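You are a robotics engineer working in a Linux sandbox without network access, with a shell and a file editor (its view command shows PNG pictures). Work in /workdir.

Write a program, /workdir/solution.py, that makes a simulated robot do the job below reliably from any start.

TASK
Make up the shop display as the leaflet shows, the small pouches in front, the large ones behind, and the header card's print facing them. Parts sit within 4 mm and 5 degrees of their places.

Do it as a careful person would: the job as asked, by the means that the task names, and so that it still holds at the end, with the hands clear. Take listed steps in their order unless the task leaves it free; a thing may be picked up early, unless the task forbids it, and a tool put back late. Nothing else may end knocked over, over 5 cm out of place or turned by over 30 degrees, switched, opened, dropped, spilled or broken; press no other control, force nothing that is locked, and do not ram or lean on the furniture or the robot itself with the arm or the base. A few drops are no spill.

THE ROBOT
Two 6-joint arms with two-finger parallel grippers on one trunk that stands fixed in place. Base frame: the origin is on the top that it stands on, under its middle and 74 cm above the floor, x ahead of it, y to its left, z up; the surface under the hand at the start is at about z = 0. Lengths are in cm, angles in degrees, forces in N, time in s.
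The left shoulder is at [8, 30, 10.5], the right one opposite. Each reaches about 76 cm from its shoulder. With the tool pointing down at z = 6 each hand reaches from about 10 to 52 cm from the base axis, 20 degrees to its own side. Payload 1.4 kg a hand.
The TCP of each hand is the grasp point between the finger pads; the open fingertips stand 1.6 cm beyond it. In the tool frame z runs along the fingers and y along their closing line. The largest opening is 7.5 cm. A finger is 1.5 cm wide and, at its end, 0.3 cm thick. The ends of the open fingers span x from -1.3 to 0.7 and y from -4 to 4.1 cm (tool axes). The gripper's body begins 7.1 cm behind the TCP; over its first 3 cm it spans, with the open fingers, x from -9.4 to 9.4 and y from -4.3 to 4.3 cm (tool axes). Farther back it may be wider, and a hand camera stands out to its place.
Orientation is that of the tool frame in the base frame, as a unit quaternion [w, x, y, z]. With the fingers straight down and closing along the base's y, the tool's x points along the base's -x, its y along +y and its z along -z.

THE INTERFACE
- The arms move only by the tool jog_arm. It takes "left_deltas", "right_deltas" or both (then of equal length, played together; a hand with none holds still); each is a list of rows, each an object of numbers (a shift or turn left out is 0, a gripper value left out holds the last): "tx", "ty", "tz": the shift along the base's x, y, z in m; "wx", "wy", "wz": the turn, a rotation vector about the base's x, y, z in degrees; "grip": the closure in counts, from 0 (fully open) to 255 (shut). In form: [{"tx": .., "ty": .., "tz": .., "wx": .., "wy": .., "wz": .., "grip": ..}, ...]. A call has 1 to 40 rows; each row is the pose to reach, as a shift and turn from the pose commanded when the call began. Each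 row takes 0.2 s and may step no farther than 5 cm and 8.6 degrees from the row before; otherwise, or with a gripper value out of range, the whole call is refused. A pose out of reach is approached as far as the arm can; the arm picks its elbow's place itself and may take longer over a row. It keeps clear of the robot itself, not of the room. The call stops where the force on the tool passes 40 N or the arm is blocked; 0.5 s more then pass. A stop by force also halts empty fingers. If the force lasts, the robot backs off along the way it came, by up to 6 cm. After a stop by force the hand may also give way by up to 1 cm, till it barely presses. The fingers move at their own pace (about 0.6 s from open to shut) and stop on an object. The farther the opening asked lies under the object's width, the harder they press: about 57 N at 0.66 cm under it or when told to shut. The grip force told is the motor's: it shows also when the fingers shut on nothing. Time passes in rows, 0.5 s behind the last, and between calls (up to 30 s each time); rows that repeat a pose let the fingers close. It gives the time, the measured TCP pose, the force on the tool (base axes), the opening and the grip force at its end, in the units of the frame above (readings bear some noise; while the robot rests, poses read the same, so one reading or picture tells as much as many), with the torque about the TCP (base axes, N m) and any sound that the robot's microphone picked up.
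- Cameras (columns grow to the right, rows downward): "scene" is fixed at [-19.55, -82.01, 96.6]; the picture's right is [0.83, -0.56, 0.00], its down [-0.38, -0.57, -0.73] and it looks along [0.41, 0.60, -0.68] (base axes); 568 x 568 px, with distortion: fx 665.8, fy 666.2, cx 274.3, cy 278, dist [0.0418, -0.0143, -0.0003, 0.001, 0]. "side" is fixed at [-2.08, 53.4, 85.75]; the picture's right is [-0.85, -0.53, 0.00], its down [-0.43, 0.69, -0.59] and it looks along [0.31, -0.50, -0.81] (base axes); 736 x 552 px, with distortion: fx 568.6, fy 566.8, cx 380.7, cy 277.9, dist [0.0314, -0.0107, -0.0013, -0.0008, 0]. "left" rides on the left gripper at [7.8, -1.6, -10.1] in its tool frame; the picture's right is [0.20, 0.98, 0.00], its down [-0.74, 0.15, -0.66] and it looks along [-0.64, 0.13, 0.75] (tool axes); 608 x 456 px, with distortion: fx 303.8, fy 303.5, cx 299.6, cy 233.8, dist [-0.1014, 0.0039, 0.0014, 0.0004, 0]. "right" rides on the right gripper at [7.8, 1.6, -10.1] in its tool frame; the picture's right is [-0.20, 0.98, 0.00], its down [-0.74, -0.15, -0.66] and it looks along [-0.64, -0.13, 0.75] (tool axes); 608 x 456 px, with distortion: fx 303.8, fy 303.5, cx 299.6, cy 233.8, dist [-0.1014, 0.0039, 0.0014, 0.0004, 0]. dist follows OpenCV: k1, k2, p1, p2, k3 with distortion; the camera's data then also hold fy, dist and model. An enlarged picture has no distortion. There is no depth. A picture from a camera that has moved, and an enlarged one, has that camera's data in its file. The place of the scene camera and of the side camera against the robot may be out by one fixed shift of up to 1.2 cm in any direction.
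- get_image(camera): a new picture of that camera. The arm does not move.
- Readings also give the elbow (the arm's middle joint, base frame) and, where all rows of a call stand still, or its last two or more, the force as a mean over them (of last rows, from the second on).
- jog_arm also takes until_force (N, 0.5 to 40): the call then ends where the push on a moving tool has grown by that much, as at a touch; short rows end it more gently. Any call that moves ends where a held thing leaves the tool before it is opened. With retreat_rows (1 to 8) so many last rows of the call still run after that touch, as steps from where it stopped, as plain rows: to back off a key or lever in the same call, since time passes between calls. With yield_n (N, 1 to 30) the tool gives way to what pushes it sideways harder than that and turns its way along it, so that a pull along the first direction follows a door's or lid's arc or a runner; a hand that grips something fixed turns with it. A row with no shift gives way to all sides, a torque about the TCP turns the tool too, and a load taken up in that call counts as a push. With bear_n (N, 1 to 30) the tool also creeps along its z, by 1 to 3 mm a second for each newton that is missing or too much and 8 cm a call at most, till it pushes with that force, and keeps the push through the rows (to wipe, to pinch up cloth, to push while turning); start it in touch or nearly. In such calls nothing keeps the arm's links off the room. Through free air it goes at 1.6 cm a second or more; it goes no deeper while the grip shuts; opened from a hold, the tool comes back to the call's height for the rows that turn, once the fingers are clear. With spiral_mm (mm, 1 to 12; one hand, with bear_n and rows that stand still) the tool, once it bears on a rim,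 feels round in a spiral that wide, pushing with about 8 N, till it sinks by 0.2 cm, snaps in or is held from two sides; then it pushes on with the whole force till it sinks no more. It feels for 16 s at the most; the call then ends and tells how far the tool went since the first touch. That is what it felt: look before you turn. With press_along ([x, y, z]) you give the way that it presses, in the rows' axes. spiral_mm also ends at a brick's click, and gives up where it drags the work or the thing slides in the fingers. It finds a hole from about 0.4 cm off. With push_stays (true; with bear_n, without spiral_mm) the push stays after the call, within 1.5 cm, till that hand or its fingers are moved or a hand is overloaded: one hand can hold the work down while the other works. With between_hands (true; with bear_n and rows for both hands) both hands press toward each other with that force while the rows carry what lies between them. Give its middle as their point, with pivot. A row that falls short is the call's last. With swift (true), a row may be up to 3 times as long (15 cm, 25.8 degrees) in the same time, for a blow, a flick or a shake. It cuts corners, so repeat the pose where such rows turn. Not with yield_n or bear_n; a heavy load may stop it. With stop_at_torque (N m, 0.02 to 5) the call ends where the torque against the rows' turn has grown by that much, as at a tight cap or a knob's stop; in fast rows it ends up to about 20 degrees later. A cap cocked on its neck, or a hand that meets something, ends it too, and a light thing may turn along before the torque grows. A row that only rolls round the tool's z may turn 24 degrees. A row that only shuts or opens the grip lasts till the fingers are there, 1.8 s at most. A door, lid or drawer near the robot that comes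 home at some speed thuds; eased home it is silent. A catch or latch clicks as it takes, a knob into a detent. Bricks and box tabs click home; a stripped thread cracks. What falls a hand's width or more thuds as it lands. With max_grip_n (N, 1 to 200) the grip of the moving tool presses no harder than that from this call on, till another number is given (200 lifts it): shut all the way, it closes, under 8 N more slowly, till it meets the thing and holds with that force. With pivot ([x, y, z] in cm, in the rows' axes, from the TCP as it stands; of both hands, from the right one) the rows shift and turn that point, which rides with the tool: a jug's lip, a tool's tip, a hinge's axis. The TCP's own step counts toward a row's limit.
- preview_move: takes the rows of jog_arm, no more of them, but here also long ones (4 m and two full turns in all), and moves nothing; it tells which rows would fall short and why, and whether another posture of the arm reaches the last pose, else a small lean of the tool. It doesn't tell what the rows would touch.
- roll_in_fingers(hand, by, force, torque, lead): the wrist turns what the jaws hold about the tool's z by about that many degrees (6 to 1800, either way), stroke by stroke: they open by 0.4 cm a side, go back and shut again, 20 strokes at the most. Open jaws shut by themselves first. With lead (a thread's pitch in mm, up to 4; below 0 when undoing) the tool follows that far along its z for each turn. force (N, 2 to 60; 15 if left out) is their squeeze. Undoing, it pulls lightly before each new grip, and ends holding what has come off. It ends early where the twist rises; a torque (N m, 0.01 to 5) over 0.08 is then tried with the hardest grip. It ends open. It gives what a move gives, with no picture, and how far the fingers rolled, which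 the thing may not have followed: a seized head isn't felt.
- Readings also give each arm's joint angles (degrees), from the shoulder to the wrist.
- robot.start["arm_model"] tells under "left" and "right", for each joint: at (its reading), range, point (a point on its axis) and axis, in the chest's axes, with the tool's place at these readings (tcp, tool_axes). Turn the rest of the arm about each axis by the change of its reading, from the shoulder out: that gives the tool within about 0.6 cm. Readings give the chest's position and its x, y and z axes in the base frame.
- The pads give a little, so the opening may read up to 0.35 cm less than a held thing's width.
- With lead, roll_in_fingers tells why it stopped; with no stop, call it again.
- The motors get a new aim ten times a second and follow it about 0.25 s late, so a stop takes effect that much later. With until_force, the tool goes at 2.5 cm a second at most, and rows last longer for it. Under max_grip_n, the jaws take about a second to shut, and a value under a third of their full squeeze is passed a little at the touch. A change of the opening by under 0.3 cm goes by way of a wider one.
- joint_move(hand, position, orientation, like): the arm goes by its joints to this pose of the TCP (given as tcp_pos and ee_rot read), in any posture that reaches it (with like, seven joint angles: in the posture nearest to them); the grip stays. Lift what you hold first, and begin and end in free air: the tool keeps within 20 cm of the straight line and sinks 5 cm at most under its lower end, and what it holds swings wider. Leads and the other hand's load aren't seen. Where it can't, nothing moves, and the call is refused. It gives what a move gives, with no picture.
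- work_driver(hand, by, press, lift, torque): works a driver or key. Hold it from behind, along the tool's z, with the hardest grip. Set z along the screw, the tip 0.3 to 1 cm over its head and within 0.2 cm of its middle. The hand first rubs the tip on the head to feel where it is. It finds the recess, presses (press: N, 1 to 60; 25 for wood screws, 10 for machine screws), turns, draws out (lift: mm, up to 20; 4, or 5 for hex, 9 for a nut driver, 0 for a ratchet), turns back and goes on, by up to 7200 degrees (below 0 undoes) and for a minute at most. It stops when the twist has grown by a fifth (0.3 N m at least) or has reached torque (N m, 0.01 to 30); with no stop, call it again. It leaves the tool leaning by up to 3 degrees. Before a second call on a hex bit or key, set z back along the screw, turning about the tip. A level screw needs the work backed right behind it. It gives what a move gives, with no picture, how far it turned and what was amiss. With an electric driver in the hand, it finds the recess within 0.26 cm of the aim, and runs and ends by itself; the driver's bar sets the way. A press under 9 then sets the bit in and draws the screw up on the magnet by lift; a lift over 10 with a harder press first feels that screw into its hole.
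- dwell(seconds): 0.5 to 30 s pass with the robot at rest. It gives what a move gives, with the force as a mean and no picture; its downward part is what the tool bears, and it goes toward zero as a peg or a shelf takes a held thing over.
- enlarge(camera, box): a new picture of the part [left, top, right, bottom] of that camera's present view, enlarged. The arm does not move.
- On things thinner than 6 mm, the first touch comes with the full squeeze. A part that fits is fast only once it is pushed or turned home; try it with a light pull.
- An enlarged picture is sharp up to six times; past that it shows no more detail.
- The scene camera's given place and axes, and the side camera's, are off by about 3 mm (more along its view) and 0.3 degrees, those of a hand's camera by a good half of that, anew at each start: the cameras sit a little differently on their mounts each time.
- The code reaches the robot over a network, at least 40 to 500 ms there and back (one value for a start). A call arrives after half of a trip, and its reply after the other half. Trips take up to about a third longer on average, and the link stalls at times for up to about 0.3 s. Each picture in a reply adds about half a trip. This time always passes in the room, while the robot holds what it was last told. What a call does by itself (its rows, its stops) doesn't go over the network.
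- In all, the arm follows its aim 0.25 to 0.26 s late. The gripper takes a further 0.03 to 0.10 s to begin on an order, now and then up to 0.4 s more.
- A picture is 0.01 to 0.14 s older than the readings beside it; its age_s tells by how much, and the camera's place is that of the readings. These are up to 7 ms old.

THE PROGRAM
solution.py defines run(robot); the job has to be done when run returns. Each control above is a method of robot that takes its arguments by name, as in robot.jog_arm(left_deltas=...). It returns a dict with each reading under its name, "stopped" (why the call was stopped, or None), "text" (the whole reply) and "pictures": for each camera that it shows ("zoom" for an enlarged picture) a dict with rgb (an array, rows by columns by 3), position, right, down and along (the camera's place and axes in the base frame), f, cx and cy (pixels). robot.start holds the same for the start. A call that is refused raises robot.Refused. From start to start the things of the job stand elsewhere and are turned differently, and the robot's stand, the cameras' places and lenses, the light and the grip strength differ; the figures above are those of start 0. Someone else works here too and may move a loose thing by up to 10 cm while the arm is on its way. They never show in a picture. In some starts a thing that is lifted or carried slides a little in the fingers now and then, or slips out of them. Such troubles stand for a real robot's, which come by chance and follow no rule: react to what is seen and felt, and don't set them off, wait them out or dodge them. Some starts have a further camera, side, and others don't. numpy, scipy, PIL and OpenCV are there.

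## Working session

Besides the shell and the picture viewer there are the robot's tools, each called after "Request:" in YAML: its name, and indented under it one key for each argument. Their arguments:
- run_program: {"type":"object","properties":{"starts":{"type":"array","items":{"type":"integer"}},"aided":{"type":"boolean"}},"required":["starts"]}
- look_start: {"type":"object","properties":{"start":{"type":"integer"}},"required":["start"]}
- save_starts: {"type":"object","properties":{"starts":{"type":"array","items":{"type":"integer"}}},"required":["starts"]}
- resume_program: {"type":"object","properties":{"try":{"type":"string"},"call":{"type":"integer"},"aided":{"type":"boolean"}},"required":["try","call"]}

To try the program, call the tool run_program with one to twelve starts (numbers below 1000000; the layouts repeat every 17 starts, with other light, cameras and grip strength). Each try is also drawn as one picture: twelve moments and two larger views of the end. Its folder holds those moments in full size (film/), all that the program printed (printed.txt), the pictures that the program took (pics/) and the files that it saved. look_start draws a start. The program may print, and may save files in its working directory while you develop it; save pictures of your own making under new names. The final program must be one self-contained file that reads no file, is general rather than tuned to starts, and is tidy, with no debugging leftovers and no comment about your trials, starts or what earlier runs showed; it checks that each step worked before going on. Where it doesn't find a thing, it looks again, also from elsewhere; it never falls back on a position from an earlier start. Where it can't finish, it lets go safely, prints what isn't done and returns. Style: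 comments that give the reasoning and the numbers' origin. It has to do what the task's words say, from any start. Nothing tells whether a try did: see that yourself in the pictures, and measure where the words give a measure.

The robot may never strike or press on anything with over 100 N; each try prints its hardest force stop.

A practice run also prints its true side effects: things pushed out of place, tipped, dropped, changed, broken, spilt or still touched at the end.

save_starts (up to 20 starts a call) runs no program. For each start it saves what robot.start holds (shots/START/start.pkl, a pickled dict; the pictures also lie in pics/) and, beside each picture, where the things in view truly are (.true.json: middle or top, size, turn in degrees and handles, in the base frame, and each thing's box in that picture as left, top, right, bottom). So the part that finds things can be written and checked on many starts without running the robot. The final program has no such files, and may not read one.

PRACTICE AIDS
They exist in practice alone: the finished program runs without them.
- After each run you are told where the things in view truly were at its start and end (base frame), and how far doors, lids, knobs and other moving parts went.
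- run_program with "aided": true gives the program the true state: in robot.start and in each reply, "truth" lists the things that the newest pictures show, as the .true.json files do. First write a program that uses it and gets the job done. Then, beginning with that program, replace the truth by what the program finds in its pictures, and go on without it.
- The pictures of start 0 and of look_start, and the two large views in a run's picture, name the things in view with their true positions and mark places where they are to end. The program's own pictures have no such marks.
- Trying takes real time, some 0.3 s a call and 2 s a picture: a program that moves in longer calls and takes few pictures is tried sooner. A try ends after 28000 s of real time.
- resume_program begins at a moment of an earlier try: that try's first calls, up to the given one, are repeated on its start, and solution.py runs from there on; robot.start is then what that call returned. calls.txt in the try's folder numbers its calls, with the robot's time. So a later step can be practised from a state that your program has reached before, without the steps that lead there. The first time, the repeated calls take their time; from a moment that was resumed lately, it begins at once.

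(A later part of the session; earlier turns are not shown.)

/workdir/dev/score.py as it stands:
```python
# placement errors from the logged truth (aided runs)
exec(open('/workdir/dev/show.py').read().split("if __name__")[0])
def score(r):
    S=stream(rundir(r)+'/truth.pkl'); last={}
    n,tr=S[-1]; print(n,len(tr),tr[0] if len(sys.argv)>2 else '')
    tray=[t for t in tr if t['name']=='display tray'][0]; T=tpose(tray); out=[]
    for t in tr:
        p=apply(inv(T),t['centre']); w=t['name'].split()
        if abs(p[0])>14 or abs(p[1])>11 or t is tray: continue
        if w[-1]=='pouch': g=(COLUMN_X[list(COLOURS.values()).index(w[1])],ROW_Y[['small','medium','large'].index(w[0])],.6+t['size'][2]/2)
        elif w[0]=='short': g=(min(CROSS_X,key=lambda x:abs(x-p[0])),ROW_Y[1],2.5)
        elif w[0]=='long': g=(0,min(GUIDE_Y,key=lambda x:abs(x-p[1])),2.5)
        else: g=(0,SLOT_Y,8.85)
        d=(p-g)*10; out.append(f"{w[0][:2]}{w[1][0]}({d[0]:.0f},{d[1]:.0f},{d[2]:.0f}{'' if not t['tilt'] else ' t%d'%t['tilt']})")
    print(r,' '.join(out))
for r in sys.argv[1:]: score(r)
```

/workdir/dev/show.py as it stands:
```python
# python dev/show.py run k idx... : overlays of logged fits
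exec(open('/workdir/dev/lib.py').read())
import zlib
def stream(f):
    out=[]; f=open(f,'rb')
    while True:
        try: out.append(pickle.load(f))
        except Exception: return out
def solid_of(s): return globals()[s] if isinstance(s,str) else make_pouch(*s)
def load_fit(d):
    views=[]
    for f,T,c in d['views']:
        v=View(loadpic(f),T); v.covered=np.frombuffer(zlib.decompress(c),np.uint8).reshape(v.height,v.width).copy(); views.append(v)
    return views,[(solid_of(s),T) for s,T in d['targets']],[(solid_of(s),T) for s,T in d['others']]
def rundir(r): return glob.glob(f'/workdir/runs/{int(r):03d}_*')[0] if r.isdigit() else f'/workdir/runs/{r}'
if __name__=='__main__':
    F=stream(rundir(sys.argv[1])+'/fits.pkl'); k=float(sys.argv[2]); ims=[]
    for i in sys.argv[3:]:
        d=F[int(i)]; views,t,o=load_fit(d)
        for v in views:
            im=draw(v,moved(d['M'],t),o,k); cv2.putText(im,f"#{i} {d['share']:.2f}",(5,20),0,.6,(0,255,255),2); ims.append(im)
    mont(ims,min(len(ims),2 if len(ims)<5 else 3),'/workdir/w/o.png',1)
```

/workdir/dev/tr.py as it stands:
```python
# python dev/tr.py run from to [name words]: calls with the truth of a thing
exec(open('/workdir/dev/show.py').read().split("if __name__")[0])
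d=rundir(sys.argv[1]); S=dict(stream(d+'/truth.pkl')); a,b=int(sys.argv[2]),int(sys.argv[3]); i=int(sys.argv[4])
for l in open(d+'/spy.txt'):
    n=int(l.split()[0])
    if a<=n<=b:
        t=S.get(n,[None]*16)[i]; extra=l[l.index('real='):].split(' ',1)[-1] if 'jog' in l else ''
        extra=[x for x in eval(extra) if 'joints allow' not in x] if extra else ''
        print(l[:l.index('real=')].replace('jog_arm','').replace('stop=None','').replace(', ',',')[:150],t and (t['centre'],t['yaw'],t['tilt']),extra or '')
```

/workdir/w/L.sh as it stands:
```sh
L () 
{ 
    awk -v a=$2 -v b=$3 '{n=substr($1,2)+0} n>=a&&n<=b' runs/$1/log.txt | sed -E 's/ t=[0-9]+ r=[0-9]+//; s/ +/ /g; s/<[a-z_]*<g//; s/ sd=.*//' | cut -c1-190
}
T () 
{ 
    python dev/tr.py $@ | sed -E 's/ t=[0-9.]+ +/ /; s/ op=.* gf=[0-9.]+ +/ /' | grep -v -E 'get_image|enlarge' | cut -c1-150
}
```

Request:
run_program:
  starts: [136,137,138,139,140,141,142,143,144,145,149,150]
  aided: true

```text
start 136: the program ran to its end; ended at 1296 s after 780 calls; force stops 0; side effects: none; picture: runs/023_start136/film.png
truly, at the start (base frame, cm): display tray middle [33.4, 1.2, 2.2], turned -5.0 degrees; short divider middle [18.9, 31.1, 2.7], turned -90.0 degrees; short divider middle [22.5, 31.1, 2.7], turned -90.0 degrees; short divider middle [26.1, 31.1, 2.7], turned -90.0 degrees; long divider middle [29.7, 31.1, 2.7], turned -90.0 degrees; long divider middle [33.3, 31.2, 2.7], turned -90.0 degrees; header card middle [37.3, 31.2, 9.1], turned -90.0 degrees; small blue pouch middle [20.6, -36.2, 3.6], turned -84.0 degrees; small orange pouch middle [31.2, -25.9, 3.6], turned -100.0 degrees; small red pouch middle [14.1, -15.2, 3.6], turned -110.0 degrees; small green pouch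 middle [21.1, -17.5, 3.6], turned -93.0 degrees; medium blue pouch middle [31.4, -36.8, 4.5], turned -81.0 degrees; medium orange pouch middle [32.8, -18.9, 4.5], turned -77.0 degrees; medium red pouch middle [43.9, -36.1, 4.5], turned -74.0 degrees; medium green pouch middle [40.7, -18.0, 4.5], turned -87.0 degrees; large blue pouch middle [38.6, -25.5, 5.5], turned -89.0 degrees
truly, at the end (base frame, cm): display tray middle [33.3, 1.3, 2.2], turned -5.0 degrees; short divider middle [26.9, 1.6, 2.5], turned 85.0 degrees; short divider middle [33.3, 1.0, 2.5], turned 85.0 degrees; short divider middle [39.6, 0.4, 2.5], turned -95.0 degrees; long divider middle [33.0, -2.2, 2.5], turned 175.0 degrees; long divider middle [33.5, 4.1, 2.5], turned -5.0 degrees; header card middle [34.0, 10.9, 8.9], turned -5.0 degrees; small blue pouch middle [23.2, -4.5, 4.2], turned -88.0 degrees; small orange pouch middle [29.6, -5.1, 4.2], turned -44.0 degrees; small red pouch middle [35.9, -5.7, 4.2], turned -175.0 degrees; small green pouch middle [42.3, -6.3, 4.2], turned -144.0 degrees; medium blue pouch middle [23.7, 1.8, 5.1], turned -176.0 degrees; medium orange pouch middle [30.2, 1.2, 5.1], turned -37.0 degrees; medium red pouch middle [36.5, 0.8, 5.1], turned -35.0 degrees; medium green pouch middle [42.8, 0.0, 5.1], turned -78.0 degrees; large blue pouch middle [24.3, 8.1, 6.0], turned -18.0 degrees
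something has been moved; trying again
The display is made up.
calls 780 pics 218 t=1296 real=2167

start 137: the program ran to its end; ended at 1449 s after 800 calls; force stops 0; side effects: none; picture: runs/023_start137/film.png
truly, at the start (base frame, cm): display tray middle [30.4, 11.6, 2.2], turned 92.0 degrees; short divider middle [19.3, 39.7, 2.7], turned -88.0 degrees; short divider middle [22.9, 39.8, 2.7], turned -88.0 degrees; short divider middle [26.5, 40.0, 2.7], turned -88.0 degrees; long divider middle [30.1, 40.1, 2.7], turned -88.0 degrees; long divider middle [33.7, 40.2, 2.7], turned -88.0 degrees; header card middle [37.7, 40.3, 9.1], turned -88.0 degrees; small blue pouch middle [22.2, -24.4, 3.6], turned -96.0 degrees; small orange pouch middle [32.7, -16.4, 3.6], turned -79.0 degrees; small red pouch middle [21.3, -8.2, 3.6], turned -129.0 degrees; small green pouch middle [25.2, -16.8, 3.6], turned -53.0 degrees; medium blue pouch middle [32.0, -27.1, 4.5], turned -91.0 degrees; medium orange pouch middle [32.5, -7.1, 4.5], turned -61.0 degrees; medium red pouch middle [38.7, -23.6, 4.5], turned -69.0 degrees; medium green pouch middle [40.6, -6.6, 4.5], turned -69.0 degrees; large blue pouch middle [40.3, -15.6, 5.4], turned -84.0 degrees
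truly, at the end (base frame, cm): display tray middle [30.3, 11.6, 2.2], turned 92.0 degrees; short divider middle [30.9, 5.2, 2.5], turned -178.0 degrees; short divider middle [30.6, 11.6, 2.5], turned -178.0 degrees; short divider middle [30.4, 18.0, 2.5], turned 2.0 degrees; long divider middle [33.9, 11.7, 2.5], turned 92.0 degrees; long divider middle [27.5, 11.5, 2.5], turned -88.0 degrees; header card middle [20.7, 11.2, 8.9], turned 92.0 degrees; small blue pouch middle [37.3, 2.4, 4.2], turned -49.0 degrees; small orange pouch middle [37.2, 8.7, 4.2], turned 177.0 degrees; small red pouch middle [36.9, 15.0, 4.2], turned 69.0 degrees; small green pouch middle [36.7, 21.5, 4.2], turned -35.0 degrees; medium blue pouch middle [31.0, 2.1, 5.1], turned 179.0 degrees; medium orange pouch middle [30.9, 8.3, 5.1], turned -103.0 degrees; medium red pouch middle [30.4, 14.7, 5.1], turned -22.0 degrees; medium green pouch middle [30.4, 21.4, 5.1], turned 23.0 degrees; large blue pouch middle [24.8, 1.9, 6.0], turned -52.0 degrees
the small orange pouch isn't where it was; trying again
The display is made up.
calls 800 pics 225 t=1448 real=2242

start 138: the program ran to its end; ended at 1992 s after 1016 calls; force stops 0; side effects: none; picture: runs/023_start138/film.png
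truly, at the start (base frame, cm): display tray middle [31.9, 12.6, 2.2], turned -96.0 degrees; short divider middle [27.2, 42.2, 2.7], turned -73.0 degrees; short divider middle [30.6, 43.2, 2.7], turned -73.0 degrees; short divider middle [34.1, 44.3, 2.7], turned -73.0 degrees; long divider middle [37.5, 45.4, 2.7], turned -73.0 degrees; long divider middle [40.9, 46.5, 2.7], turned -73.0 degrees; header card middle [44.7, 47.7, 9.1], turned -73.0 degrees; small blue pouch middle [13.3, -18.9, 3.6], turned -78.0 degrees; small orange pouch middle [31.8, -20.7, 3.6], turned -51.0 degrees; small red pouch middle [15.9, 0.8, 3.6], turned -103.0 degrees; small green pouch middle [24.5, -14.9, 3.6], turned -79.0 degrees; medium blue pouch middle [32.3, -28.7, 4.5], turned -91.0 degrees; medium orange pouch middle [31.8, -7.3, 4.5], turned -59.0 degrees; medium red pouch middle [39.5, -27.0, 4.5], turned -74.0 degrees; medium green pouch middle [39.1, -5.7, 4.5], turned -90.0 degrees; large blue pouch middle [41.0, -17.2, 5.4], turned -90.0 degrees
truly, at the end (base frame, cm): display tray middle [31.9, 12.6, 2.2], turned -96.0 degrees; short divider middle [32.2, 18.9, 2.5], turned -6.0 degrees; short divider middle [31.5, 12.6, 2.5], turned -6.0 degrees; short divider middle [30.9, 6.2, 2.5], turned -6.0 degrees; long divider middle [28.3, 12.9, 2.5], turned 84.0 degrees; long divider middle [34.7, 12.3, 2.5], turned -96.0 degrees; header card middle [41.4, 11.8, 8.9], turned -96.0 degrees; small blue pouch middle [26.2, 22.8, 4.2], turned -174.0 degrees; small orange pouch middle [25.6, 16.6, 4.2], turned 123.0 degrees; small red pouch middle [24.9, 10.1, 4.2], turned -22.0 degrees; small green pouch middle [24.3, 3.8, 4.2], turned 29.0 degrees; medium blue pouch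 middle [32.5, 22.1, 5.1], turned -111.0 degrees; medium orange pouch middle [31.9, 15.7, 5.1], turned -81.0 degrees; medium red pouch middle [31.3, 9.4, 5.1], turned -20.0 degrees; medium green pouch middle [30.5, 3.2, 5.1], turned 69.0 degrees; large blue pouch middle [39.0, 21.6, 6.0], turned -5.0 degrees
the left arm fell short; trying again
the left arm fell short; trying again
the left arm fell short; trying again
the left arm fell short; trying again
practice drop; trying again
practice drop; trying again
The display is made up.
calls 1016 pics 325 t=1989 real=3098

start 139: the program ran to its end; ended at 1261 s after 580 calls; force stops 0; side effects: none; picture: runs/023_start139/film.png
truly, at the start (base frame, cm): display tray middle [31.7, 10.0, 2.2], turned -175.0 degrees; short divider middle [19.2, 43.5, 2.7], turned -93.0 degrees; short divider middle [22.8, 43.3, 2.7], turned -93.0 degrees; short divider middle [26.4, 43.1, 2.7], turned -93.0 degrees; long divider middle [30.0, 42.9, 2.7], turned -93.0 degrees; long divider middle [33.6, 42.7, 2.7], turned -93.0 degrees; header card middle [37.6, 42.5, 9.1], turned -93.0 degrees; small blue pouch middle [21.6, -24.3, 3.6], turned -80.0 degrees; small orange pouch middle [31.9, -15.0, 3.6], turned -95.0 degrees; small red pouch middle [15.6, -6.3, 3.6], turned -134.0 degrees; small green pouch middle [24.0, -8.0, 3.6], turned -100.0 degrees; medium blue pouch middle [31.9, -23.8, 4.5], turned -74.0 degrees; medium orange pouch middle [32.6, -6.6, 4.5], turned -68.0 degrees; medium red pouch middle [47.9, -28.0, 4.5], turned -29.0 degrees; medium green pouch middle [39.2, -8.3, 4.5], turned -88.0 degrees; large blue pouch middle [39.2, -15.5, 5.4], turned 128.0 degrees
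truly, at the end (base frame, cm): display tray middle [31.7, 10.1, 2.2], turned -175.0 degrees; short divider middle [38.0, 11.1, 2.5], turned 95.0 degrees; short divider middle [31.7, 10.5, 2.5], turned 95.0 degrees; short divider middle [25.3, 9.9, 2.5], turned 95.0 degrees; long divider middle [31.4, 13.6, 2.5], turned -175.0 degrees; long divider middle [31.9, 7.3, 2.5], turned -175.0 degrees; header card middle [37.8, 42.5, 9.0], turned -93.0 degrees; small blue pouch middle [40.8, 17.5, 4.2], turned -105.0 degrees; small orange pouch middle [34.4, 17.0, 4.2], turned -45.0 degrees; small red pouch middle [28.0, 16.6, 4.2], turned -70.0 degrees; small green pouch middle [21.6, 15.9, 4.2], turned 40.0 degrees; medium blue pouch middle [41.4, 11.2, 5.1], turned -24.0 degrees; medium orange pouch middle [43.1, 5.9, 5.7], turned -43.0 degrees; medium red pouch middle [47.9, -28.0, 4.5], turned -29.0 degrees; medium green pouch middle [39.2, -8.3, 4.5], turned -88.0 degrees; large blue pouch middle [39.2, -15.5, 5.4], turned 128.0 degrees
practice drop; trying again
no hand can bring the medium orange pouch to its place; trying again
no hand can bring the medium orange pouch to its place; trying again
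the medium orange pouch isn't where it was; trying again
no hand can bring the medium orange pouch to its place; trying again
no hand can bring the medium orange pouch to its place; trying again
the medium orange pouch isn't where it was; trying again
no hand can bring the medium orange pouch to its place
Not done: medium orange pouch, medium red pouch, medium green pouch, large blue pouch, large orange pouch, large red pouch, large green pouch, header card
calls 580 pics 220 t=1261 real=2255

start 140: the program ran to its end; ended at 1849 s after 977 calls; force stops 0; side effects: none; picture: runs/023_start140/film.png
truly, at the start (base frame, cm): display tray middle [28.6, 23.7, 2.2], turned 179.0 degrees; short divider middle [15.6, 58.4, 2.7], turned -115.0 degrees; short divider middle [18.8, 56.9, 2.7], turned -115.0 degrees; short divider middle [22.1, 55.4, 2.7], turned -115.0 degrees; long divider middle [25.4, 53.9, 2.7], turned -115.0 degrees; long divider middle [28.6, 52.4, 2.7], turned -115.0 degrees; header card middle [32.2, 50.8, 9.1], turned -115.0 degrees; small blue pouch middle [14.3, -14.0, 3.6], turned -56.0 degrees; small orange pouch middle [31.4, -7.7, 3.6], turned -80.0 degrees; small red pouch middle [16.4, 8.5, 3.6], turned -123.0 degrees; small green pouch middle [17.4, -3.6, 3.6], turned -106.0 degrees; medium blue pouch middle [31.4, -15.1, 4.5], turned -99.0 degrees; medium orange pouch middle [31.6, 0.9, 4.5], turned 81.0 degrees; medium red pouch middle [48.0, -15.1, 4.5], turned -62.0 degrees; medium green pouch middle [31.7, 7.6, 4.5], turned -85.0 degrees; large blue pouch middle [40.7, -6.1, 5.4], turned -85.0 degrees
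truly, at the end (base frame, cm): display tray middle [28.6, 23.8, 2.2], turned 179.0 degrees; short divider middle [35.0, 24.0, 2.5], turned -91.0 degrees; short divider middle [28.6, 24.2, 2.5], turned -91.0 degrees; short divider middle [22.2, 24.3, 2.5], turned -91.0 degrees; long divider middle [28.7, 27.3, 2.5], turned 179.0 degrees; long divider middle [28.5, 20.9, 2.5], turned 179.0 degrees; header card middle [28.5, 14.1, 8.9], turned 179.0 degrees; small blue pouch middle [38.3, 30.3, 4.2], turned -26.0 degrees; small orange pouch middle [32.0, 30.4, 4.2], turned -66.0 degrees; small red pouch middle [25.4, 30.5, 4.2], turned -140.0 degrees; small green pouch middle [19.2, 30.7, 4.2], turned 58.0 degrees; medium blue pouch middle [38.2, 23.8, 5.1], turned -100.0 degrees; medium orange pouch middle [31.8, 23.9, 5.1], turned 80.0 degrees; medium red pouch middle [25.4, 24.1, 5.1], turned -3.0 degrees; medium green pouch middle [19.1, 24.4, 5.1], turned -56.0 degrees; large blue pouch middle [37.8, 17.6, 6.0], turned 63.0 degrees
something has been moved; trying again
practice drop; trying again
something has been moved; trying again
something has been moved; trying again
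practice drop; trying again
the large red pouch isn't seen in the fingers; trying again
the large red pouch isn't seen in the fingers; trying again
the large red pouch isn't seen in the fingers; trying again
something has been moved; trying again
The display is made up.
calls 977 pics 333 t=1847 real=3025

start 141: the program ran to its end; ended at 427 s after 135 calls; force stops 1, the hardest at 40 N; side effects: none; picture: runs/023_start141/film.png
truly, at the start (base frame, cm): display tray middle [33.9, 7.4, 2.2], turned -87.0 degrees; short divider middle [18.0, 37.1, 2.7], turned -74.0 degrees; short divider middle [21.4, 38.1, 2.7], turned -74.0 degrees; short divider middle [24.9, 39.2, 2.7], turned -74.0 degrees; long divider middle [28.4, 40.2, 2.7], turned -74.0 degrees; long divider middle [31.8, 41.2, 2.7], turned -74.0 degrees; header card middle [34.7, 42.0, 9.0], turned -74.0 degrees; small blue pouch middle [24.4, -30.3, 3.6], turned -97.0 degrees; small orange pouch middle [32.1, -22.4, 3.6], turned -81.0 degrees; small red pouch middle [11.1, -3.0, 3.6], turned -140.0 degrees; small green pouch middle [23.7, -11.0, 3.6], turned -90.0 degrees; medium blue pouch middle [32.6, -31.9, 4.5], turned -72.0 degrees; medium orange pouch middle [31.7, -13.7, 4.5], turned -77.0 degrees; medium red pouch middle [43.6, -30.9, 4.5], turned -111.0 degrees; medium green pouch middle [41.2, -11.6, 4.5], turned -61.0 degrees; large blue pouch middle [38.7, -22.2, 5.4], turned -87.0 degrees
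truly, at the end (base frame, cm): display tray middle [33.9, 7.4, 2.2], turned -87.0 degrees; short divider middle [18.0, 37.1, 2.7], turned -74.0 degrees; short divider middle [21.4, 38.1, 2.7], turned -74.0 degrees; short divider middle [24.9, 39.2, 2.7], turned -74.0 degrees; long divider middle [28.4, 40.2, 2.7], turned -74.0 degrees; long divider middle [31.8, 41.2, 2.7], turned -74.0 degrees; header card middle [35.9, 42.4, 9.0], turned -74.0 degrees; small blue pouch middle [24.4, -30.3, 3.6], turned -97.0 degrees; small orange pouch middle [32.1, -22.4, 3.6], turned -81.0 degrees; small red pouch middle [11.1, -3.0, 3.6], turned -140.0 degrees; small green pouch middle [23.7, -11.0, 3.6], turned -90.0 degrees; medium blue pouch middle [32.6, -31.9, 4.5], turned -72.0 degrees; medium orange pouch middle [31.7, -13.7, 4.5], turned -77.0 degrees; medium red pouch middle [43.6, -30.9, 4.5], turned -111.0 degrees; medium green pouch middle [41.2, -11.6, 4.5], turned -61.0 degrees; large blue pouch middle [38.7, -22.2, 5.4], turned -87.0 degrees
something has been moved; trying again
the left arm stopped in row 3 (left hand): the force on the tool passed its limit at 40 N (the readings are from after the stop); the commanded pose is now the measured one; trying again
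no hand can bring the long divider 1 to its place; trying again
no hand can bring the long divider 1 to its place; trying again
no hand can bring the long divider 1 to its place; trying again
no hand can bring the long divider 1 to its place; trying again
no hand can bring the long divider 1 to its place; trying again
no hand can bring the long divider 1 to its place
Not done: long divider 1, long divider 2, short divider 1, short divider 2, short divider 3, small blue pouch, small orange pouch, small red pouch, small green pouch, medium blue pouch, medium orange pouch, medium red pouch, medium green pouch, large blue pouch, large orange pouch, large red pouch, large green pouch, header card
calls 135 pics 63 t=427 real=906

start 142: the program ran to its end; ended at 887 s after 389 calls; force stops 0; side effects: none; picture: runs/023_start142/film.png
truly, at the start (base frame, cm): display tray middle [30.3, 2.8, 2.2], turned -94.0 degrees; short divider middle [19.1, 29.7, 2.7], turned -81.0 degrees; short divider middle [22.6, 30.2, 2.7], turned -81.0 degrees; short divider middle [26.2, 30.8, 2.7], turned -81.0 degrees; long divider middle [29.7, 31.3, 2.7], turned -81.0 degrees; long divider middle [33.3, 31.8, 2.7], turned -81.0 degrees; header card middle [37.2, 32.4, 9.1], turned -81.0 degrees; small blue pouch middle [18.8, -36.1, 3.6], turned -69.0 degrees; small orange pouch middle [33.0, -27.6, 3.6], turned -70.0 degrees; small red pouch middle [14.1, -10.5, 3.6], turned -137.0 degrees; small green pouch middle [18.7, -29.1, 3.6], turned -89.0 degrees; medium blue pouch middle [32.0, -34.4, 4.5], turned -83.0 degrees; medium orange pouch middle [31.9, -18.9, 4.5], turned -74.0 degrees; medium red pouch middle [41.2, -32.1, 4.5], turned -86.0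 degrees; medium green pouch middle [39.7, -16.2, 4.5], turned -32.0 degrees; large blue pouch middle [40.2, -24.8, 5.4], turned -84.0 degrees
truly, at the end (base frame, cm): display tray middle [30.3, 2.8, 2.2], turned -94.0 degrees; short divider middle [30.4, 9.2, 2.5], turned -4.0 degrees; short divider middle [20.3, 31.2, 3.0], turned -26.0 degrees; short divider middle [26.3, 30.9, 2.7], turned -81.0 degrees; long divider middle [26.7, 3.0, 2.5], turned 86.0 degrees; long divider middle [33.1, 2.5, 2.5], turned -94.0 degrees; header card middle [37.5, 32.5, 9.0], turned -81.0 degrees; small blue pouch middle [18.8, -36.1, 3.6], turned -69.0 degrees; small orange pouch middle [33.0, -27.6, 3.6], turned -70.0 degrees; small red pouch middle [14.1, -10.5, 3.6], turned -137.0 degrees; small green pouch middle [18.7, -29.1, 3.6], turned -89.0 degrees; medium blue pouch middle [32.0, -34.4, 4.5], turned -83.0 degrees; medium orange pouch middle [31.9, -18.9, 4.5], turned -74.0 degrees; medium red pouch middle [41.2, -32.1, 4.5], turned -86.0 degrees; medium green pouch middle [39.7, -16.2, 4.5], turned -32.0 degrees; large blue pouch middle [40.2, -24.8, 5.4], turned -84.0 degrees
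practice drop; trying again
the hand has met something at the short divider 2; trying again
the rack isn't where it was; trying again
the rack isn't where it was; trying again
the hand has met something at the short divider 2; trying again
the rack isn't where it was; trying again
the rack isn't where it was; trying again
the rack isn't where it was
Not done: short divider 2, short divider 3, small blue pouch, small orange pouch, small red pouch, small green pouch, medium blue pouch, medium orange pouch, medium red pouch, medium green pouch, large blue pouch, large orange pouch, large red pouch, large green pouch, header card
calls 389 pics 173 t=887 real=2050

start 143: the program ran to its end; ended at 1496 s after 903 calls; force stops 0; side effects: none; picture: runs/023_start143/film.png
truly, at the start (base frame, cm): display tray middle [36.0, 20.6, 2.2], turned -47.0 degrees; short divider middle [55.2, 50.2, 2.7], turned -142.0 degrees; short divider middle [57.4, 47.4, 2.7], turned -142.0 degrees; short divider middle [59.6, 44.5, 2.7], turned -142.0 degrees; long divider middle [61.8, 41.7, 2.7], turned -142.0 degrees; long divider middle [64.0, 38.8, 2.7], turned -142.0 degrees; header card middle [66.4, 35.7, 9.1], turned -142.0 degrees; small blue pouch middle [3.9, 11.9, 3.6], turned -103.0 degrees; small orange pouch middle [17.9, 0.3, 3.6], turned -130.0 degrees; small red pouch middle [21.1, 13.2, 3.6], turned -148.0 degrees; small green pouch middle [13.7, 7.8, 3.6], turned -94.0 degrees; medium blue pouch middle [11.8, -5.8, 4.5], turned -103.0 degrees; medium orange pouch middle [26.4, 8.4, 4.5], turned -126.0 degrees; medium red pouch middle [15.3, -12.3, 4.5], turned -142.0 degrees; medium green pouch middle [30.2, 0.4, 4.5], turned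 -115.0 degrees; large blue pouch middle [24.0, -3.1, 5.4], turned -136.0 degrees
truly, at the end (base frame, cm): display tray middle [36.0, 20.6, 2.2], turned -47.0 degrees; short divider middle [31.3, 25.1, 2.5], turned -137.0 degrees; short divider middle [35.7, 20.4, 2.5], turned -137.0 degrees; short divider middle [39.9, 15.7, 2.5], turned -137.0 degrees; long divider middle [33.3, 18.3, 2.5], turned 133.0 degrees; long divider middle [38.0, 22.6, 2.5], turned 133.0 degrees; header card middle [43.0, 27.2, 8.9], turned -47.0 degrees; small blue pouch middle [24.6, 23.1, 4.2], turned -104.0 degrees; small orange pouch middle [28.9, 18.5, 4.2], turned 167.0 degrees; small red pouch middle [33.1, 13.8, 4.2], turned -105.0 degrees; small green pouch middle [37.5, 9.1, 4.2], turned -81.0 degrees; medium blue pouch middle [29.3, 27.5, 5.1], turned -31.0 degrees; medium orange pouch middle [33.5, 22.8, 5.1], turned -54.0 degrees; medium red pouch middle [37.9, 18.2, 5.1], turned -25.0 degrees; medium green pouch middle [42.2, 13.3, 5.1], turned -117.0 degrees; large blue pouch middle [34.0, 31.7, 6.0], turned -138.0 degrees
the long divider 1 has turned in the fingers; trying again
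the short divider 2 doesn't go in; trying again
something has been moved; trying again
something has been moved; trying again
something has been moved; trying again
The display is made up.
calls 903 pics 308 t=1494 real=2649

start 144: the program ran to its end; ended at 1565 s after 848 calls; force stops 0; side effects: none; picture: runs/023_start144/film.png
truly, at the start (base frame, cm): display tray middle [32.5, 0.8, 2.2], turned -91.0 degrees; short divider middle [19.8, 29.6, 2.7], turned -73.0 degrees; short divider middle [23.3, 30.6, 2.7], turned -73.0 degrees; short divider middle [26.7, 31.7, 2.7], turned -73.0 degrees; long divider middle [30.1, 32.8, 2.7], turned -73.0 degrees; long divider middle [33.6, 33.8, 2.7], turned -73.0 degrees; header card middle [37.4, 35.0, 9.1], turned -73.0 degrees; small blue pouch middle [16.1, -23.7, 3.6], turned -95.0 degrees; small orange pouch middle [34.1, -29.4, 3.6], turned -54.0 degrees; small red pouch middle [23.6, -18.0, 3.6], turned -110.0 degrees; small green pouch middle [24.3, -28.6, 3.6], turned -33.0 degrees; medium blue pouch middle [31.1, -38.6, 4.5], turned -98.0 degrees; medium orange pouch middle [31.3, -18.3, 4.5], turned -88.0 degrees; medium red pouch middle [38.6, -37.8, 4.5], turned -69.0 degrees; medium green pouch middle [39.6, -17.0, 4.5], turned -80.0 degrees; large blue pouch middle [41.5, -25.7, 5.4], turned -71.0 degrees
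truly, at the end (base frame, cm): display tray middle [32.5, 0.8, 2.2], turned -91.0 degrees; short divider middle [32.2, 7.2, 2.5], turned -1.0 degrees; short divider middle [32.1, 0.8, 2.5], turned -1.0 degrees; short divider middle [32.0, -5.6, 2.5], turned -1.0 degrees; long divider middle [28.9, 0.8, 2.5], turned -91.0 degrees; long divider middle [35.3, 0.7, 2.5], turned 89.0 degrees; header card middle [42.2, 0.7, 8.9], turned -91.0 degrees; small blue pouch middle [25.9, 10.5, 4.2], turned -126.0 degrees; small orange pouch middle [26.0, 4.1, 4.2], turned -11.0 degrees; small red pouch middle [25.8, -2.2, 4.2], turned -101.0 degrees; small green pouch middle [25.6, -8.7, 4.2], turned -79.0 degrees; medium blue pouch middle [32.3, 10.3, 5.1], turned -145.0 degrees; medium orange pouch middle [32.4, 4.1, 5.1], turned -29.0 degrees; medium red pouch middle [32.1, -2.4, 5.1], turned -10.0 degrees; medium green pouch middle [32.0, -8.7, 5.1], turned 130.0 degrees; large blue pouch middle [38.7, 10.3, 6.0], turned -27.0 degrees
the fingers missed the small red pouch; trying again
The display is made up.
calls 848 pics 288 t=1561 real=2531

start 145: the program ran to its end; ended at 1190 s after 741 calls; force stops 0; side effects: none; picture: runs/023_start145/film.png
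truly, at the start (base frame, cm): display tray middle [30.8, 4.2, 2.2], turned -7.0 degrees; short divider middle [16.1, 30.7, 2.7], turned -88.0 degrees; short divider middle [19.7, 30.8, 2.7], turned -88.0 degrees; short divider middle [23.3, 31.0, 2.7], turned -88.0 degrees; long divider middle [26.9, 31.1, 2.7], turned -88.0 degrees; long divider middle [30.5, 31.3, 2.7], turned -88.0 degrees; header card middle [34.4, 31.4, 9.1], turned -88.0 degrees; small blue pouch middle [14.6, -24.7, 3.6], turned -75.0 degrees; small orange pouch middle [32.5, -20.8, 3.6], turned -92.0 degrees; small red pouch middle [22.9, -17.6, 3.6], turned -124.0 degrees; small green pouch middle [24.3, -26.9, 3.6], turned -96.0 degrees; medium blue pouch middle [31.5, -37.5, 4.5], turned -75.0 degrees; medium orange pouch middle [31.7, -12.5, 4.5], turned -69.0 degrees; medium red pouch middle [43.5, -34.0, 4.5], turned -93.0 degrees; medium green pouch middle [40.6, -18.1, 4.5], turned -68.0 degrees; large blue pouch middle [39.5, -25.3, 5.4], turned -88.0 degrees
truly, at the end (base frame, cm): display tray middle [30.8, 4.2, 2.2], turned -7.0 degrees; short divider middle [24.4, 4.6, 2.5], turned 83.0 degrees; short divider middle [30.8, 3.8, 2.5], turned 82.0 degrees; short divider middle [37.1, 3.0, 2.5], turned -97.0 degrees; long divider middle [30.4, 0.6, 2.5], turned 173.0 degrees; long divider middle [31.2, 7.0, 2.5], turned 173.0 degrees; header card middle [32.2, 13.7, 8.9], turned -7.0 degrees; small blue pouch middle [20.4, -1.1, 4.2], turned 52.0 degrees; small orange pouch middle [26.7, -2.1, 4.2], turned 126.0 degrees; small red pouch middle [33.1, -2.9, 4.2], turned -102.0 degrees; small green pouch middle [39.5, -3.8, 4.2], turned -163.0 degrees; medium blue pouch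 middle [21.3, 5.1, 5.1], turned -38.0 degrees; medium orange pouch middle [27.7, 4.2, 5.1], turned -32.0 degrees; medium red pouch middle [34.1, 3.5, 5.1], turned -115.0 degrees; medium green pouch middle [40.4, 2.7, 5.1], turned -75.0 degrees; large blue pouch middle [21.9, 11.5, 6.0], turned -20.0 degrees
something has been moved; trying again
The display is made up.
calls 741 pics 222 t=1190 real=2055

start 149: the program ran to its end; ended at 1353 s after 873 calls; force stops 0; side effects: none; picture: runs/023_start149/film.png
truly, at the start (base frame, cm): display tray middle [38.2, 20.7, 2.2], turned -89.0 degrees; short divider middle [12.4, 47.1, 2.7], turned -58.0 degrees; short divider middle [15.4, 49.1, 2.7], turned -58.0 degrees; short divider middle [18.5, 51.0, 2.7], turned -58.0 degrees; long divider middle [21.5, 52.9, 2.7], turned -58.0 degrees; long divider middle [24.6, 54.8, 2.7], turned -58.0 degrees; header card middle [27.9, 56.9, 9.1], turned -58.0 degrees; small blue pouch middle [15.0, -15.3, 3.6], turned -84.0 degrees; small orange pouch middle [32.1, -7.0, 3.6], turned 47.0 degrees; small red pouch middle [14.2, 5.3, 3.6], turned -131.0 degrees; small green pouch middle [24.3, -3.2, 3.6], turned -63.0 degrees; medium blue pouch middle [32.8, -15.8, 4.5], turned -92.0 degrees; medium orange pouch middle [21.9, 9.4, 4.5], turned -95.0 degrees; medium red pouch middle [39.1, -14.6, 4.5], turned -94.0 degrees; medium green pouch middle [34.8, 2.5, 4.5], turned 109.0 degrees; large blue pouch middle [40.4, -7.3, 5.4], turned -1.0 degrees
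truly, at the end (base frame, cm): display tray middle [38.2, 20.7, 2.2], turned -89.0 degrees; short divider middle [37.6, 27.0, 2.5], turned -178.0 degrees; short divider middle [37.8, 20.6, 2.5], turned -178.0 degrees; short divider middle [38.0, 14.2, 2.5], turned -178.0 degrees; long divider middle [34.6, 20.5, 2.5], turned 91.0 degrees; long divider middle [41.0, 20.7, 2.5], turned -89.0 degrees; header card middle [47.9, 21.1, 8.9], turned -89.0 degrees; small blue pouch middle [31.2, 30.1, 4.2], turned -68.0 degrees; small orange pouch middle [31.5, 23.6, 4.2], turned -101.0 degrees; small red pouch middle [31.6, 17.3, 4.2], turned 80.0 degrees; small green pouch middle [31.8, 10.8, 4.2], turned 118.0 degrees; medium blue pouch middle [37.6, 30.3, 5.1], turned -120.0 degrees; medium orange pouch middle [37.9, 23.9, 5.1], turned -139.0 degrees; medium red pouch middle [38.0, 17.4, 5.1], turned -78.0 degrees; medium green pouch middle [38.1, 10.9, 5.1], turned 155.0 degrees; large blue pouch middle [44.0, 30.5, 6.0], turned -15.0 degrees
The display is made up.
calls 873 pics 276 t=1352 real=2300

start 150: the program ran to its end; ended at 1294 s after 812 calls; force stops 0; side effects: none; picture: runs/023_start150/film.png
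truly, at the start (base frame, cm): display tray middle [27.7, 20.8, 2.2], turned 9.0 degrees; short divider middle [14.0, 54.7, 2.7], turned -111.0 degrees; short divider middle [17.3, 53.4, 2.7], turned -111.0 degrees; short divider middle [20.7, 52.1, 2.7], turned -111.0 degrees; long divider middle [24.0, 50.8, 2.7], turned -111.0 degrees; long divider middle [27.4, 49.5, 2.7], turned -111.0 degrees; header card middle [31.1, 48.1, 9.1], turned -111.0 degrees; small blue pouch middle [14.8, -12.6, 3.6], turned -63.0 degrees; small orange pouch middle [32.0, -8.3, 3.6], turned -75.0 degrees; small red pouch middle [17.0, 2.3, 3.6], turned -107.0 degrees; small green pouch middle [20.2, -4.9, 3.6], turned -83.0 degrees; medium blue pouch middle [32.2, -16.5, 4.5], turned -87.0 degrees; medium orange pouch middle [31.6, 1.9, 4.5], turned -76.0 degrees; medium red pouch middle [40.5, -14.3, 4.5], turned -114.0 degrees; medium green pouch middle [39.1, 3.0, 4.5], turned 64.0 degrees; large blue pouch middle [40.1, -4.2, 5.4], turned 88.0 degrees
truly, at the end (base frame, cm): display tray middle [27.7, 20.8, 2.2], turned 9.0 degrees; short divider middle [21.4, 19.6, 2.5], turned 99.0 degrees; short divider middle [27.7, 20.5, 2.5], turned 99.0 degrees; short divider middle [34.1, 21.5, 2.5], turned 98.0 degrees; long divider middle [28.3, 17.3, 2.5], turned -171.0 degrees; long divider middle [27.3, 23.7, 2.5], turned -171.0 degrees; header card middle [26.4, 30.4, 8.9], turned 8.0 degrees; small blue pouch middle [19.2, 12.7, 4.2], turned -99.0 degrees; small orange pouch middle [25.4, 13.7, 4.2], turned -141.0 degrees; small red pouch middle [31.8, 14.6, 4.2], turned 82.0 degrees; small green pouch middle [38.1, 15.5, 4.2], turned 150.0 degrees; medium blue pouch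 middle [18.2, 19.0, 5.1], turned -109.0 degrees; medium orange pouch middle [24.6, 20.0, 5.1], turned -7.0 degrees; medium red pouch middle [31.0, 20.9, 5.1], turned -16.0 degrees; medium green pouch middle [37.2, 21.9, 5.1], turned 43.0 degrees; large blue pouch middle [17.3, 25.3, 6.0], turned 66.0 degrees
The display is made up.
calls 812 pics 273 t=1293 real=2321
```

```bash
cd /workdir; python dev/score.py $(ls runs | grep 023_) | grep -v '^[0-9]* 16'; grep -n '!!' runs/023_start*/log.txt | sed -E 's/runs\/023_start//; s/log.txt:[0-9]+://' | cut -c1-150
```

```text
023_start136 shd(-0,1,0 t1) shd(0,1,0 t2) shd(-0,0,0) lod(0,0,0) lod(-0,-0,0) hec(-1,-0,1) smb(0,0,0) smo(1,0,0) smr(0,-0,0) smg(0,-1,0) meb(-0,0,0) meo(1,-0,0) mer(0,1,0) meg(-0,-1,0) lab(0,-0,0)
023_start137 shd(-0,-0,0) shd(-0,1,0) shd(-0,0,0) lod(-0,-1,0) lod(-0,-0,0) hec(-1,-0,1) smb(2,0,0) smo(1,-1,0) smr(-0,-0,0) smg(1,-0,0) meb(1,-0,0) meo(-1,-1,0) mer(-1,1,0) meg(2,-1,0) lab(1,-2,0)
023_start138 shd(1,-0,0) shd(0,-0,0) shd(1,0,0) lod(1,-1,0) lod(0,-0,0) hec(-2,-1,1 t1) smb(1,-0,0) smo(-1,0,0) smr(0,-0,0) smg(-1,1,0) meb(1,-0,0) meo(1,0,0) mer(0,1,0) meg(-1,-1,0) lab(-1,1,0)
023_start139 shd(0,-1,0 t3) shd(-0,-0,0 t2) shd(-0,-0,0 t1) lod(-0,0,0) lod(0,-0,0) smb(-1,1,0) smo(-1,1,0) smr(-1,-1,0) smg(-0,0,0) meb(-2,1,0) meo(-78,55,6 t56)
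023_start140 shd(0,0,0) shd(0,-0,0 t2) shd(0,-0,0) lod(-0,0,0) lod(0,1,0) hec(-1,1,1) smb(0,0,0) smo(-1,0,0) smr(1,1,0) smg(-1,-0,0) meb(0,2,0) meo(0,2,0) mer(0,1,0) meg(-1,-1,0) lab(3,0,0)
023_start141 
023_start142 shd(0,0,0) lod(1,-1,0) lod(1,-0,0)
023_start143 shd(-1,-0,0 t1) shd(-1,-0,0 t1) shd(-2,-1,0) lod(-2,-0,0) lod(-1,0,0) hec(-1,-0,1) smb(-0,1,0) smo(-1,1,0) smr(-2,-1,0) smg(-2,-0,0) meb(-0,2,0) meo(-1,0,0) mer(-1,1,0) meg(-0,-1,0) lab(1,1,0)
023_start144 shd(0,-1,0) shd(0,-0,0) shd(0,-0,0) lod(1,-1,0) lod(1,-0,0) hec(-1,1,1) smb(0,-1,0) smo(0,1,0) smr(-1,1,0) smg(0,-0,0) meb(1,-0,0) meo(-1,2,0) mer(0,0,0) meg(-1,0,0) lab(-0,0,0)
023_start145 shd(-0,-0,0) shd(0,-0,0) shd(-0,-1,0) lod(0,-1,0) lod(1,0,0) hec(2,-1,1) smb(-1,2,0) smo(-1,-1,0) smr(-1,-1,0) smg(0,-2,0) meb(1,1,0) meo(1,-0,0) mer(2,1,0) meg(1,0,0) lab(-1,2,0)
023_start149 shd(1,-1,0) shd(1,-1,0) shd(1,0,0) lod(1,-1,0) lod(0,-0,0) hec(-2,1,1) smb(1,-1,0) smo(2,1,0) smr(1,0,0) smg(2,1,0) meb(-0,-1,0) meo(-0,1,0) mer(1,1,0) meg(2,1,0) lab(-1,-0,0)
023_start150 shd(-0,2,0) shd(-0,1,0 t1) shd(0,0,0) lod(0,-0,0) lod(1,1,0) hec(2,0,1) smb(-1,0,0) smo(-2,0,0) smr(-1,-1,0) smg(-2,-2,0) meb(-1,1,0) meo(0,0,0) mer(1,-1,0) meg(-0,-0,0) lab(0,1,0)
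136/[695 t=1131 r=1847] !! glance Surprise('something has been moved') 
137/[328 t=578 r=1042] !! fetch Surprise("the small orange pouch isn't where it was") 
138/[337 t=613 r=1195] !! fetch Trouble('the left arm fell short') 
138/[353 t=634 r=1218] !! fetch Trouble('the left arm fell short') 
138/[369 t=666 r=1273] !! fetch Trouble('the left arm fell short') 
138/[397 t=764 r=1465] !! fetch Trouble('the left arm fell short') 
138/[547 t=1077 r=1879] !! bring Surprise('practice drop') 
138/[800 t=1582 r=2546] !! bring Surprise('practice drop') 
139/[510 t=991 r=1706] !! bring Surprise('practice drop') 
139/[522 t=1005 r=1819] !! plan Trouble('no hand can bring the medium orange pouch to its place') 
139/[524 t=1054 r=1840] !! plan Trouble('no hand can bring the medium orange pouch to its place') 
139/[539 t=1118 r=1991] !! fetch Surprise("the medium orange pouch isn't where it was") 
139/[550 t=1133 r=2090] !! plan Trouble('no hand can bring the medium orange pouch to its place') 
139/[552 t=1169 r=2105] !! plan Trouble('no hand can bring the medium orange pouch to its place') 
139/[567 t=1215 r=2188] !! fetch Surprise("the medium orange pouch isn't where it was") 
139/[578 t=1229 r=2244] !! plan Trouble('no hand can bring the medium orange pouch to its place') 
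140/[163 t=294 r=591] !! glance Surprise('something has been moved') 
140/[360 t=623 r=1215] !! bring Surprise('practice drop') 
140/[466 t=833 r=1580] !! glance Surprise('something has been moved') 
140/[620 t=1135 r=2048] !! glance Surprise('something has been moved') 
140/[755 t=1361 r=2343] !! bring Surprise('practice drop') 
140/[783 t=1436 r=2443] !! stand Trouble("the large red pouch isn't seen in the fingers") 
140/[791 t=1462 r=2476] !! stand Trouble("the large red pouch isn't seen in the fingers") 
140/[805 t=1520 r=2568] !! stand Trouble("the large red pouch isn't seen in the fingers") 
140/[831 t=1575 r=2633] !! glance Surprise('something has been moved') 
141/[48 t=140 r=344] !! glance Surprise('something has been moved') 
141/[92 t=263 r=564] !! fetch Surprise('the left arm stopped in row 3 (left hand): the force on the tool passed its limit at 40 N (the readings are fr
141/[105 t=309 r=665] !! plan Trouble('no hand can bring the long divider 1 to its place') 
141/[115 t=325 r=728] !! plan Trouble('no hand can bring the long divider 1 to its place') 
141/[117 t=354 r=744] !! plan Trouble('no hand can bring the long divider 1 to its place') 
141/[119 t=357 r=749] !! plan Trouble('no hand can bring the long divider 1 to its place') 
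141/[131 t=406 r=890] !! plan Trouble('no hand can bring the long divider 1 to its place') 
141/[133 t=421 r=902] !! plan Trouble('no hand can bring the long divider 1 to its place') 
142/[235 t=373 r=824] !! bring Surprise('practice drop') 
142/[263 t=453 r=1005] !! fetch Surprise('the hand has met something at the short divider 2') 
142/[282 t=522 r=1177] !! fetch Surprise("the rack isn't where it was") 
142/[301 t=594 r=1375] !! fetch Surprise("the rack isn't where it was") 
142/[329 t=675 r=1539] !! fetch Surprise('the hand has met something at the short divider 2') 
142/[348 t=741 r=1697] !! fetch Surprise("the rack isn't where it was") 
142/[367 t=809 r=1842] !! fetch Surprise("the rack isn't where it was") 
142/[386 t=877 r=2044] !! fetch Surprise("the rack isn't where it was") 
143/[63 t=158 r=383] !! bring Trouble('the long divider 1 has turned in the fingers') 
143/[266 t=420 r=920] !! insert Trouble("the short divider 2 doesn't go in") 
143/[400 t=603 r=1265] !! glance Surprise('something has been moved') 
143/[628 t=991 r=1895] !! glance Surprise('something has been moved') 
143/[721 t=1154 r=2168] !! glance Surprise('something has been moved') 
144/[410 t=761 r=1405] !! fetch Surprise('the fingers missed the small red pouch') 
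145/[24 t=74 r=194] !! glance Surprise('something has been moved') 
```

```bash
cd /workdir && . w/L.sh; L 023_start141 36 90 | cut -c1-170
```

```text
[37] fit#67 register TRAY views=1 share=0.84 worst=0.81 n=542 x=[ 0.08 -0.09 -0.09 0.03 0.14 0.13]
[37] fit#68 register TRAY views=1 share=0.83 worst=0.81 n=542 x=[ 0.04 -0.03 -0.04 0.08 0.04 0.04]
[37] fit#69 calibrate<g<survey TRAY views=1 share=0.51 worst=0.39 n=200 x=[-0.01 -0.01 0.01 0.02 -0.03 -0.01]
[39] fit#70 register TRAY views=1 share=0.82 worst=0.76 n=335 x=[-0.03 0.1 0.11 -0.17 -0.25 0.05]
[39] fit#71 register TRAY views=1 share=0.82 worst=0.75 n=332 x=[-0.04 0.02 0.02 -0.06 -0.08 0. ]
[39] fit#72 calibrate<g<survey TRAY views=1 share=0.57 worst=0.35 n=228 x=[ 0. 0.01 -0.02 -0. -0.01 0. ]
[41] fit#73 register TRAY views=1 share=0.81 worst=0.76 n=273 x=[-0.04 -0.08 -0. -0.05 -0.01 -0.03]
[41] fit#74 register TRAY views=1 share=0.81 worst=0.77 n=273 x=[-0.02 -0.01 0.01 0. -0.02 -0.02]
[41] fit#75 calibrate<g<survey TRAY views=1 share=0.48 worst=0.30 n=179 x=[-0. 0. -0.01 0. -0. -0.02]
[43] fit#76 register TRAY views=1 share=0.78 worst=0.73 n=229 x=[-0.02 0.06 -0.02 -0.12 -0.03 0.05]
[43] fit#77 register TRAY views=1 share=0.79 worst=0.75 n=232 x=[-0.02 0.03 0. -0.05 -0.05 -0.01]
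[43] fit#78 calibrate<g<survey TRAY views=1 share=0.67 worst=0.55 n=209 x=[-0.01 -0.02 0. 0.03 -0.02 -0.03]
[45] fit#79 register TRAY views=1 share=0.60 worst=0.55 n=365 x=[-0.08 0.08 -0.03 -0.07 -0.16 0.09]
[45] fit#80 register TRAY views=1 share=0.61 worst=0.56 n=370 x=[-0.04 0.02 -0.04 -0.02 -0.1 -0.02]
[45] fit#81 calibrate<g<survey TRAY views=1 share=0.64 worst=0.56 n=249 x=[ 0.01 -0. -0. 0.02 -0.04 -0.03]
[46] > glance
[48] news 51
[48] !! glance Surprise('something has been moved') 
[48] > get_clear
[50] > survey
[51] > overview
[55] > locate_leaflet 
[55] > locate_tray 
[57] fit#104 register TRAY views=1 share=0.96 worst=0.90 n=623 x=[-0.03 0.15 -0.13 -0.04 -0.08 0.01]
[57] fit#105 register TRAY views=1 share=0.95 worst=0.93 n=688 x=[ 0.09 0.07 -0.15 0.02 0. -0.01]
[57] > locate_rack 
[57] > locate_pouches 
[57] news 0
[57] > calibrate right
[59] fit#121 register TRAY views=1 share=0.89 worst=0.88 n=606 x=[ 1.47 -0.36 0.35 -0.12 -1.37 0.8 ]
[59] fit#122 register TRAY views=1 share=0.89 worst=0.88 n=603 x=[ 0. -0.01 -0. 0.02 0.01 0.01]
[59] fit#123 calibrate<g<survey TRAY views=1 share=0.64 worst=0.57 n=269 x=[-0.01 -0. -0.01 0.02 0.03 -0.01]
[61] fit#124 register TRAY views=1 share=0.81 worst=0.76 n=281 x=[-0.03 0.2 -0.13 -0.84 0.03 0.02]
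[61] fit#125 register TRAY views=1 share=0.82 worst=0.76 n=286 x=[-0.01 0.01 -0.01 0.01 -0.01 -0.02]
[61] fit#126 calibrate<g<survey TRAY views=1 share=0.62 worst=0.38 n=194 x=[-0. 0.01 -0.01 -0. -0.01 -0. ]
[63] fit#127 register TRAY views=1 share=0.88 worst=0.85 n=543 x=[-0.21 -0.16 0.08 0.02 -0.09 0.28]
[63] fit#128 register TRAY views=1 share=0.87 worst=0.84 n=530 x=[-0.01 -0.03 -0. 0.04 -0.02 0.04]
[63] fit#129 calibrate<g<survey TRAY views=1 share=0.55 worst=0.41 n=242 x=[-0.01 -0. -0. 0.02 -0.04 -0.01]
[65] fit#130 register TRAY views=1 share=0.63 worst=0.54 n=439 x=[ 0.01 -0.01 -0.09 0.03 0.03 0.05]
[65] fit#131 register TRAY views=1 share=0.63 worst=0.55 n=451 x=[-0.01 -0.01 -0.03 0.03 -0.02 0. ]
[65] fit#132 calibrate<g<survey TRAY views=1 share=0.64 worst=0.52 n=315 x=[ 0.02 0. -0. 0.02 -0.06 -0.06]
[67] fit#133 register TRAY views=1 share=0.91 worst=0.90 n=669 x=[ 0.1 -0.07 0.03 0.16 0. 0.06]
[67] fit#134 register TRAY views=1 share=0.92 worst=0.90 n=679 x=[ 0.02 -0.02 0.01 0.03 0.04 0.03]
[67] fit#135 calibrate<g<survey TRAY views=1 share=0.61 worst=0.53 n=265 x=[-0.01 -0. -0.01 -0.01 -0.01 0. ]
[69] fit#136 register TRAY views=1 share=0.79 worst=0.74 n=281 x=[-0.01 -0.01 0.06 -0.09 -0.35 -0.3 ]
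[69] fit#137 register TRAY views=1 share=0.79 worst=0.74 n=282 x=[-0.03 0. -0.01 -0. -0.05 -0.03]
[69] fit#138 calibrate<g<survey TRAY views=1 share=0.56 worst=0.43 n=210 x=[-0. -0. 0. 0.01 -0. -0.02]
[71] fit#139 register TRAY views=1 share=0.85 worst=0.80 n=317 x=[-0.02 -0. 0.08 0.03 0.07 0. ]
[71] fit#140 register TRAY views=1 share=0.85 worst=0.80 n=317 x=[-0.01 -0. 0.01 -0.01 -0.02 -0. ]
[71] fit#141 calibrate<g<survey TRAY views=1 share=0.53 worst=0.38 n=188 x=[-0.01 0.02 -0.02 -0.02 -0. -0.02]
[73] fit#142 register TRAY views=1 share=0.79 worst=0.76 n=281 x=[-0.07 0.1 -0. 0.03 -0.06 0.19]
[73] fit#143 register TRAY views=1 share=0.79 worst=0.78 n=281 x=[-0.02 0.02 0.01 -0.05 -0.06 0.01]
[73] fit#144 calibrate<g<survey TRAY views=1 share=0.51 worst=0.37 n=179 x=[ 0. 0.02 -0.01 -0.02 -0.01 -0.02]
[74] > glance
[76] news 0
[76] > complete 
[78] > locate_pouches 
[78] CHECKPOINT 78
[78] === MOVE long divider 1
[78] > move long divider 1
[78] > plan long divider 1
[78] > make_room long divider 1 Plan(2.2 left grip=[3.2 0. 3.5] -0 - [0. 3.] [180. 0.] None)
[79] > fetch long divider 1 Plan(2.2 left grip=[3.2 0. 3.5] -0 - [0. 3.] [180. 0.] None)
[81] ** TRUTH header card [34.7, 42.0, 9.0] -> [35.3, 42.2, 9.1] yaw -74.0 -74.0 tilt 5 0
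[81] > glance
[83] news 0
[84] fit#145 fitted<follow_up<sight RACK views=1 share=0.76 worst=0.57 n=442 x=[-0.03 -0.03 0.05 -0.02 -0. -0.33]
[84] fit#146 fitted<leaning<follow_up HEADER views=1 share=0.98 worst=0.50 n=81 x=[ 0.01 -0. -0.01 1.23 -4.25 0. ]
[84] fit#147 fitted<leaning<follow_up HEADER views=1 share=0.99 worst=0.50 n=82 x=[ 0.01 0. -0. 0.01 -0.03 0.02]
[84] fit#148 fitted<leaning<follow_up HEADER views=1 share=0.96 worst=0.50 n=78 x=[ 0.02 0. 0.01 -1.22 4.2 0.04]
[84] fit#149 fitted<follow_up<sight RACK views=1 share=0.79 worst=0.58 n=523 x=[ 0. 0. 0. 0.01 0. -0. ]
[84] fit#150 sight LONG views=1 share=0.77 worst=0.49 n=49 x=[-0. 0.01 0. 0.01 -0.03 0.01]
[85] ** TRUTH header card [35.3, 42.2, 9.1] -> [36.0, 42.5, 9.0] yaw -74.0 -74.0 tilt 0 6
[87] settle 2 [2.41 1.27 1.86 2.06 1.06 1.81] F [-0.3, -1.5, 12.2]
[88] STOPPED stopped in row 3 (left hand): the force on the tool passed its limit at 40 N (the readings are from after the stop); the commanded pose is now the measured o
```

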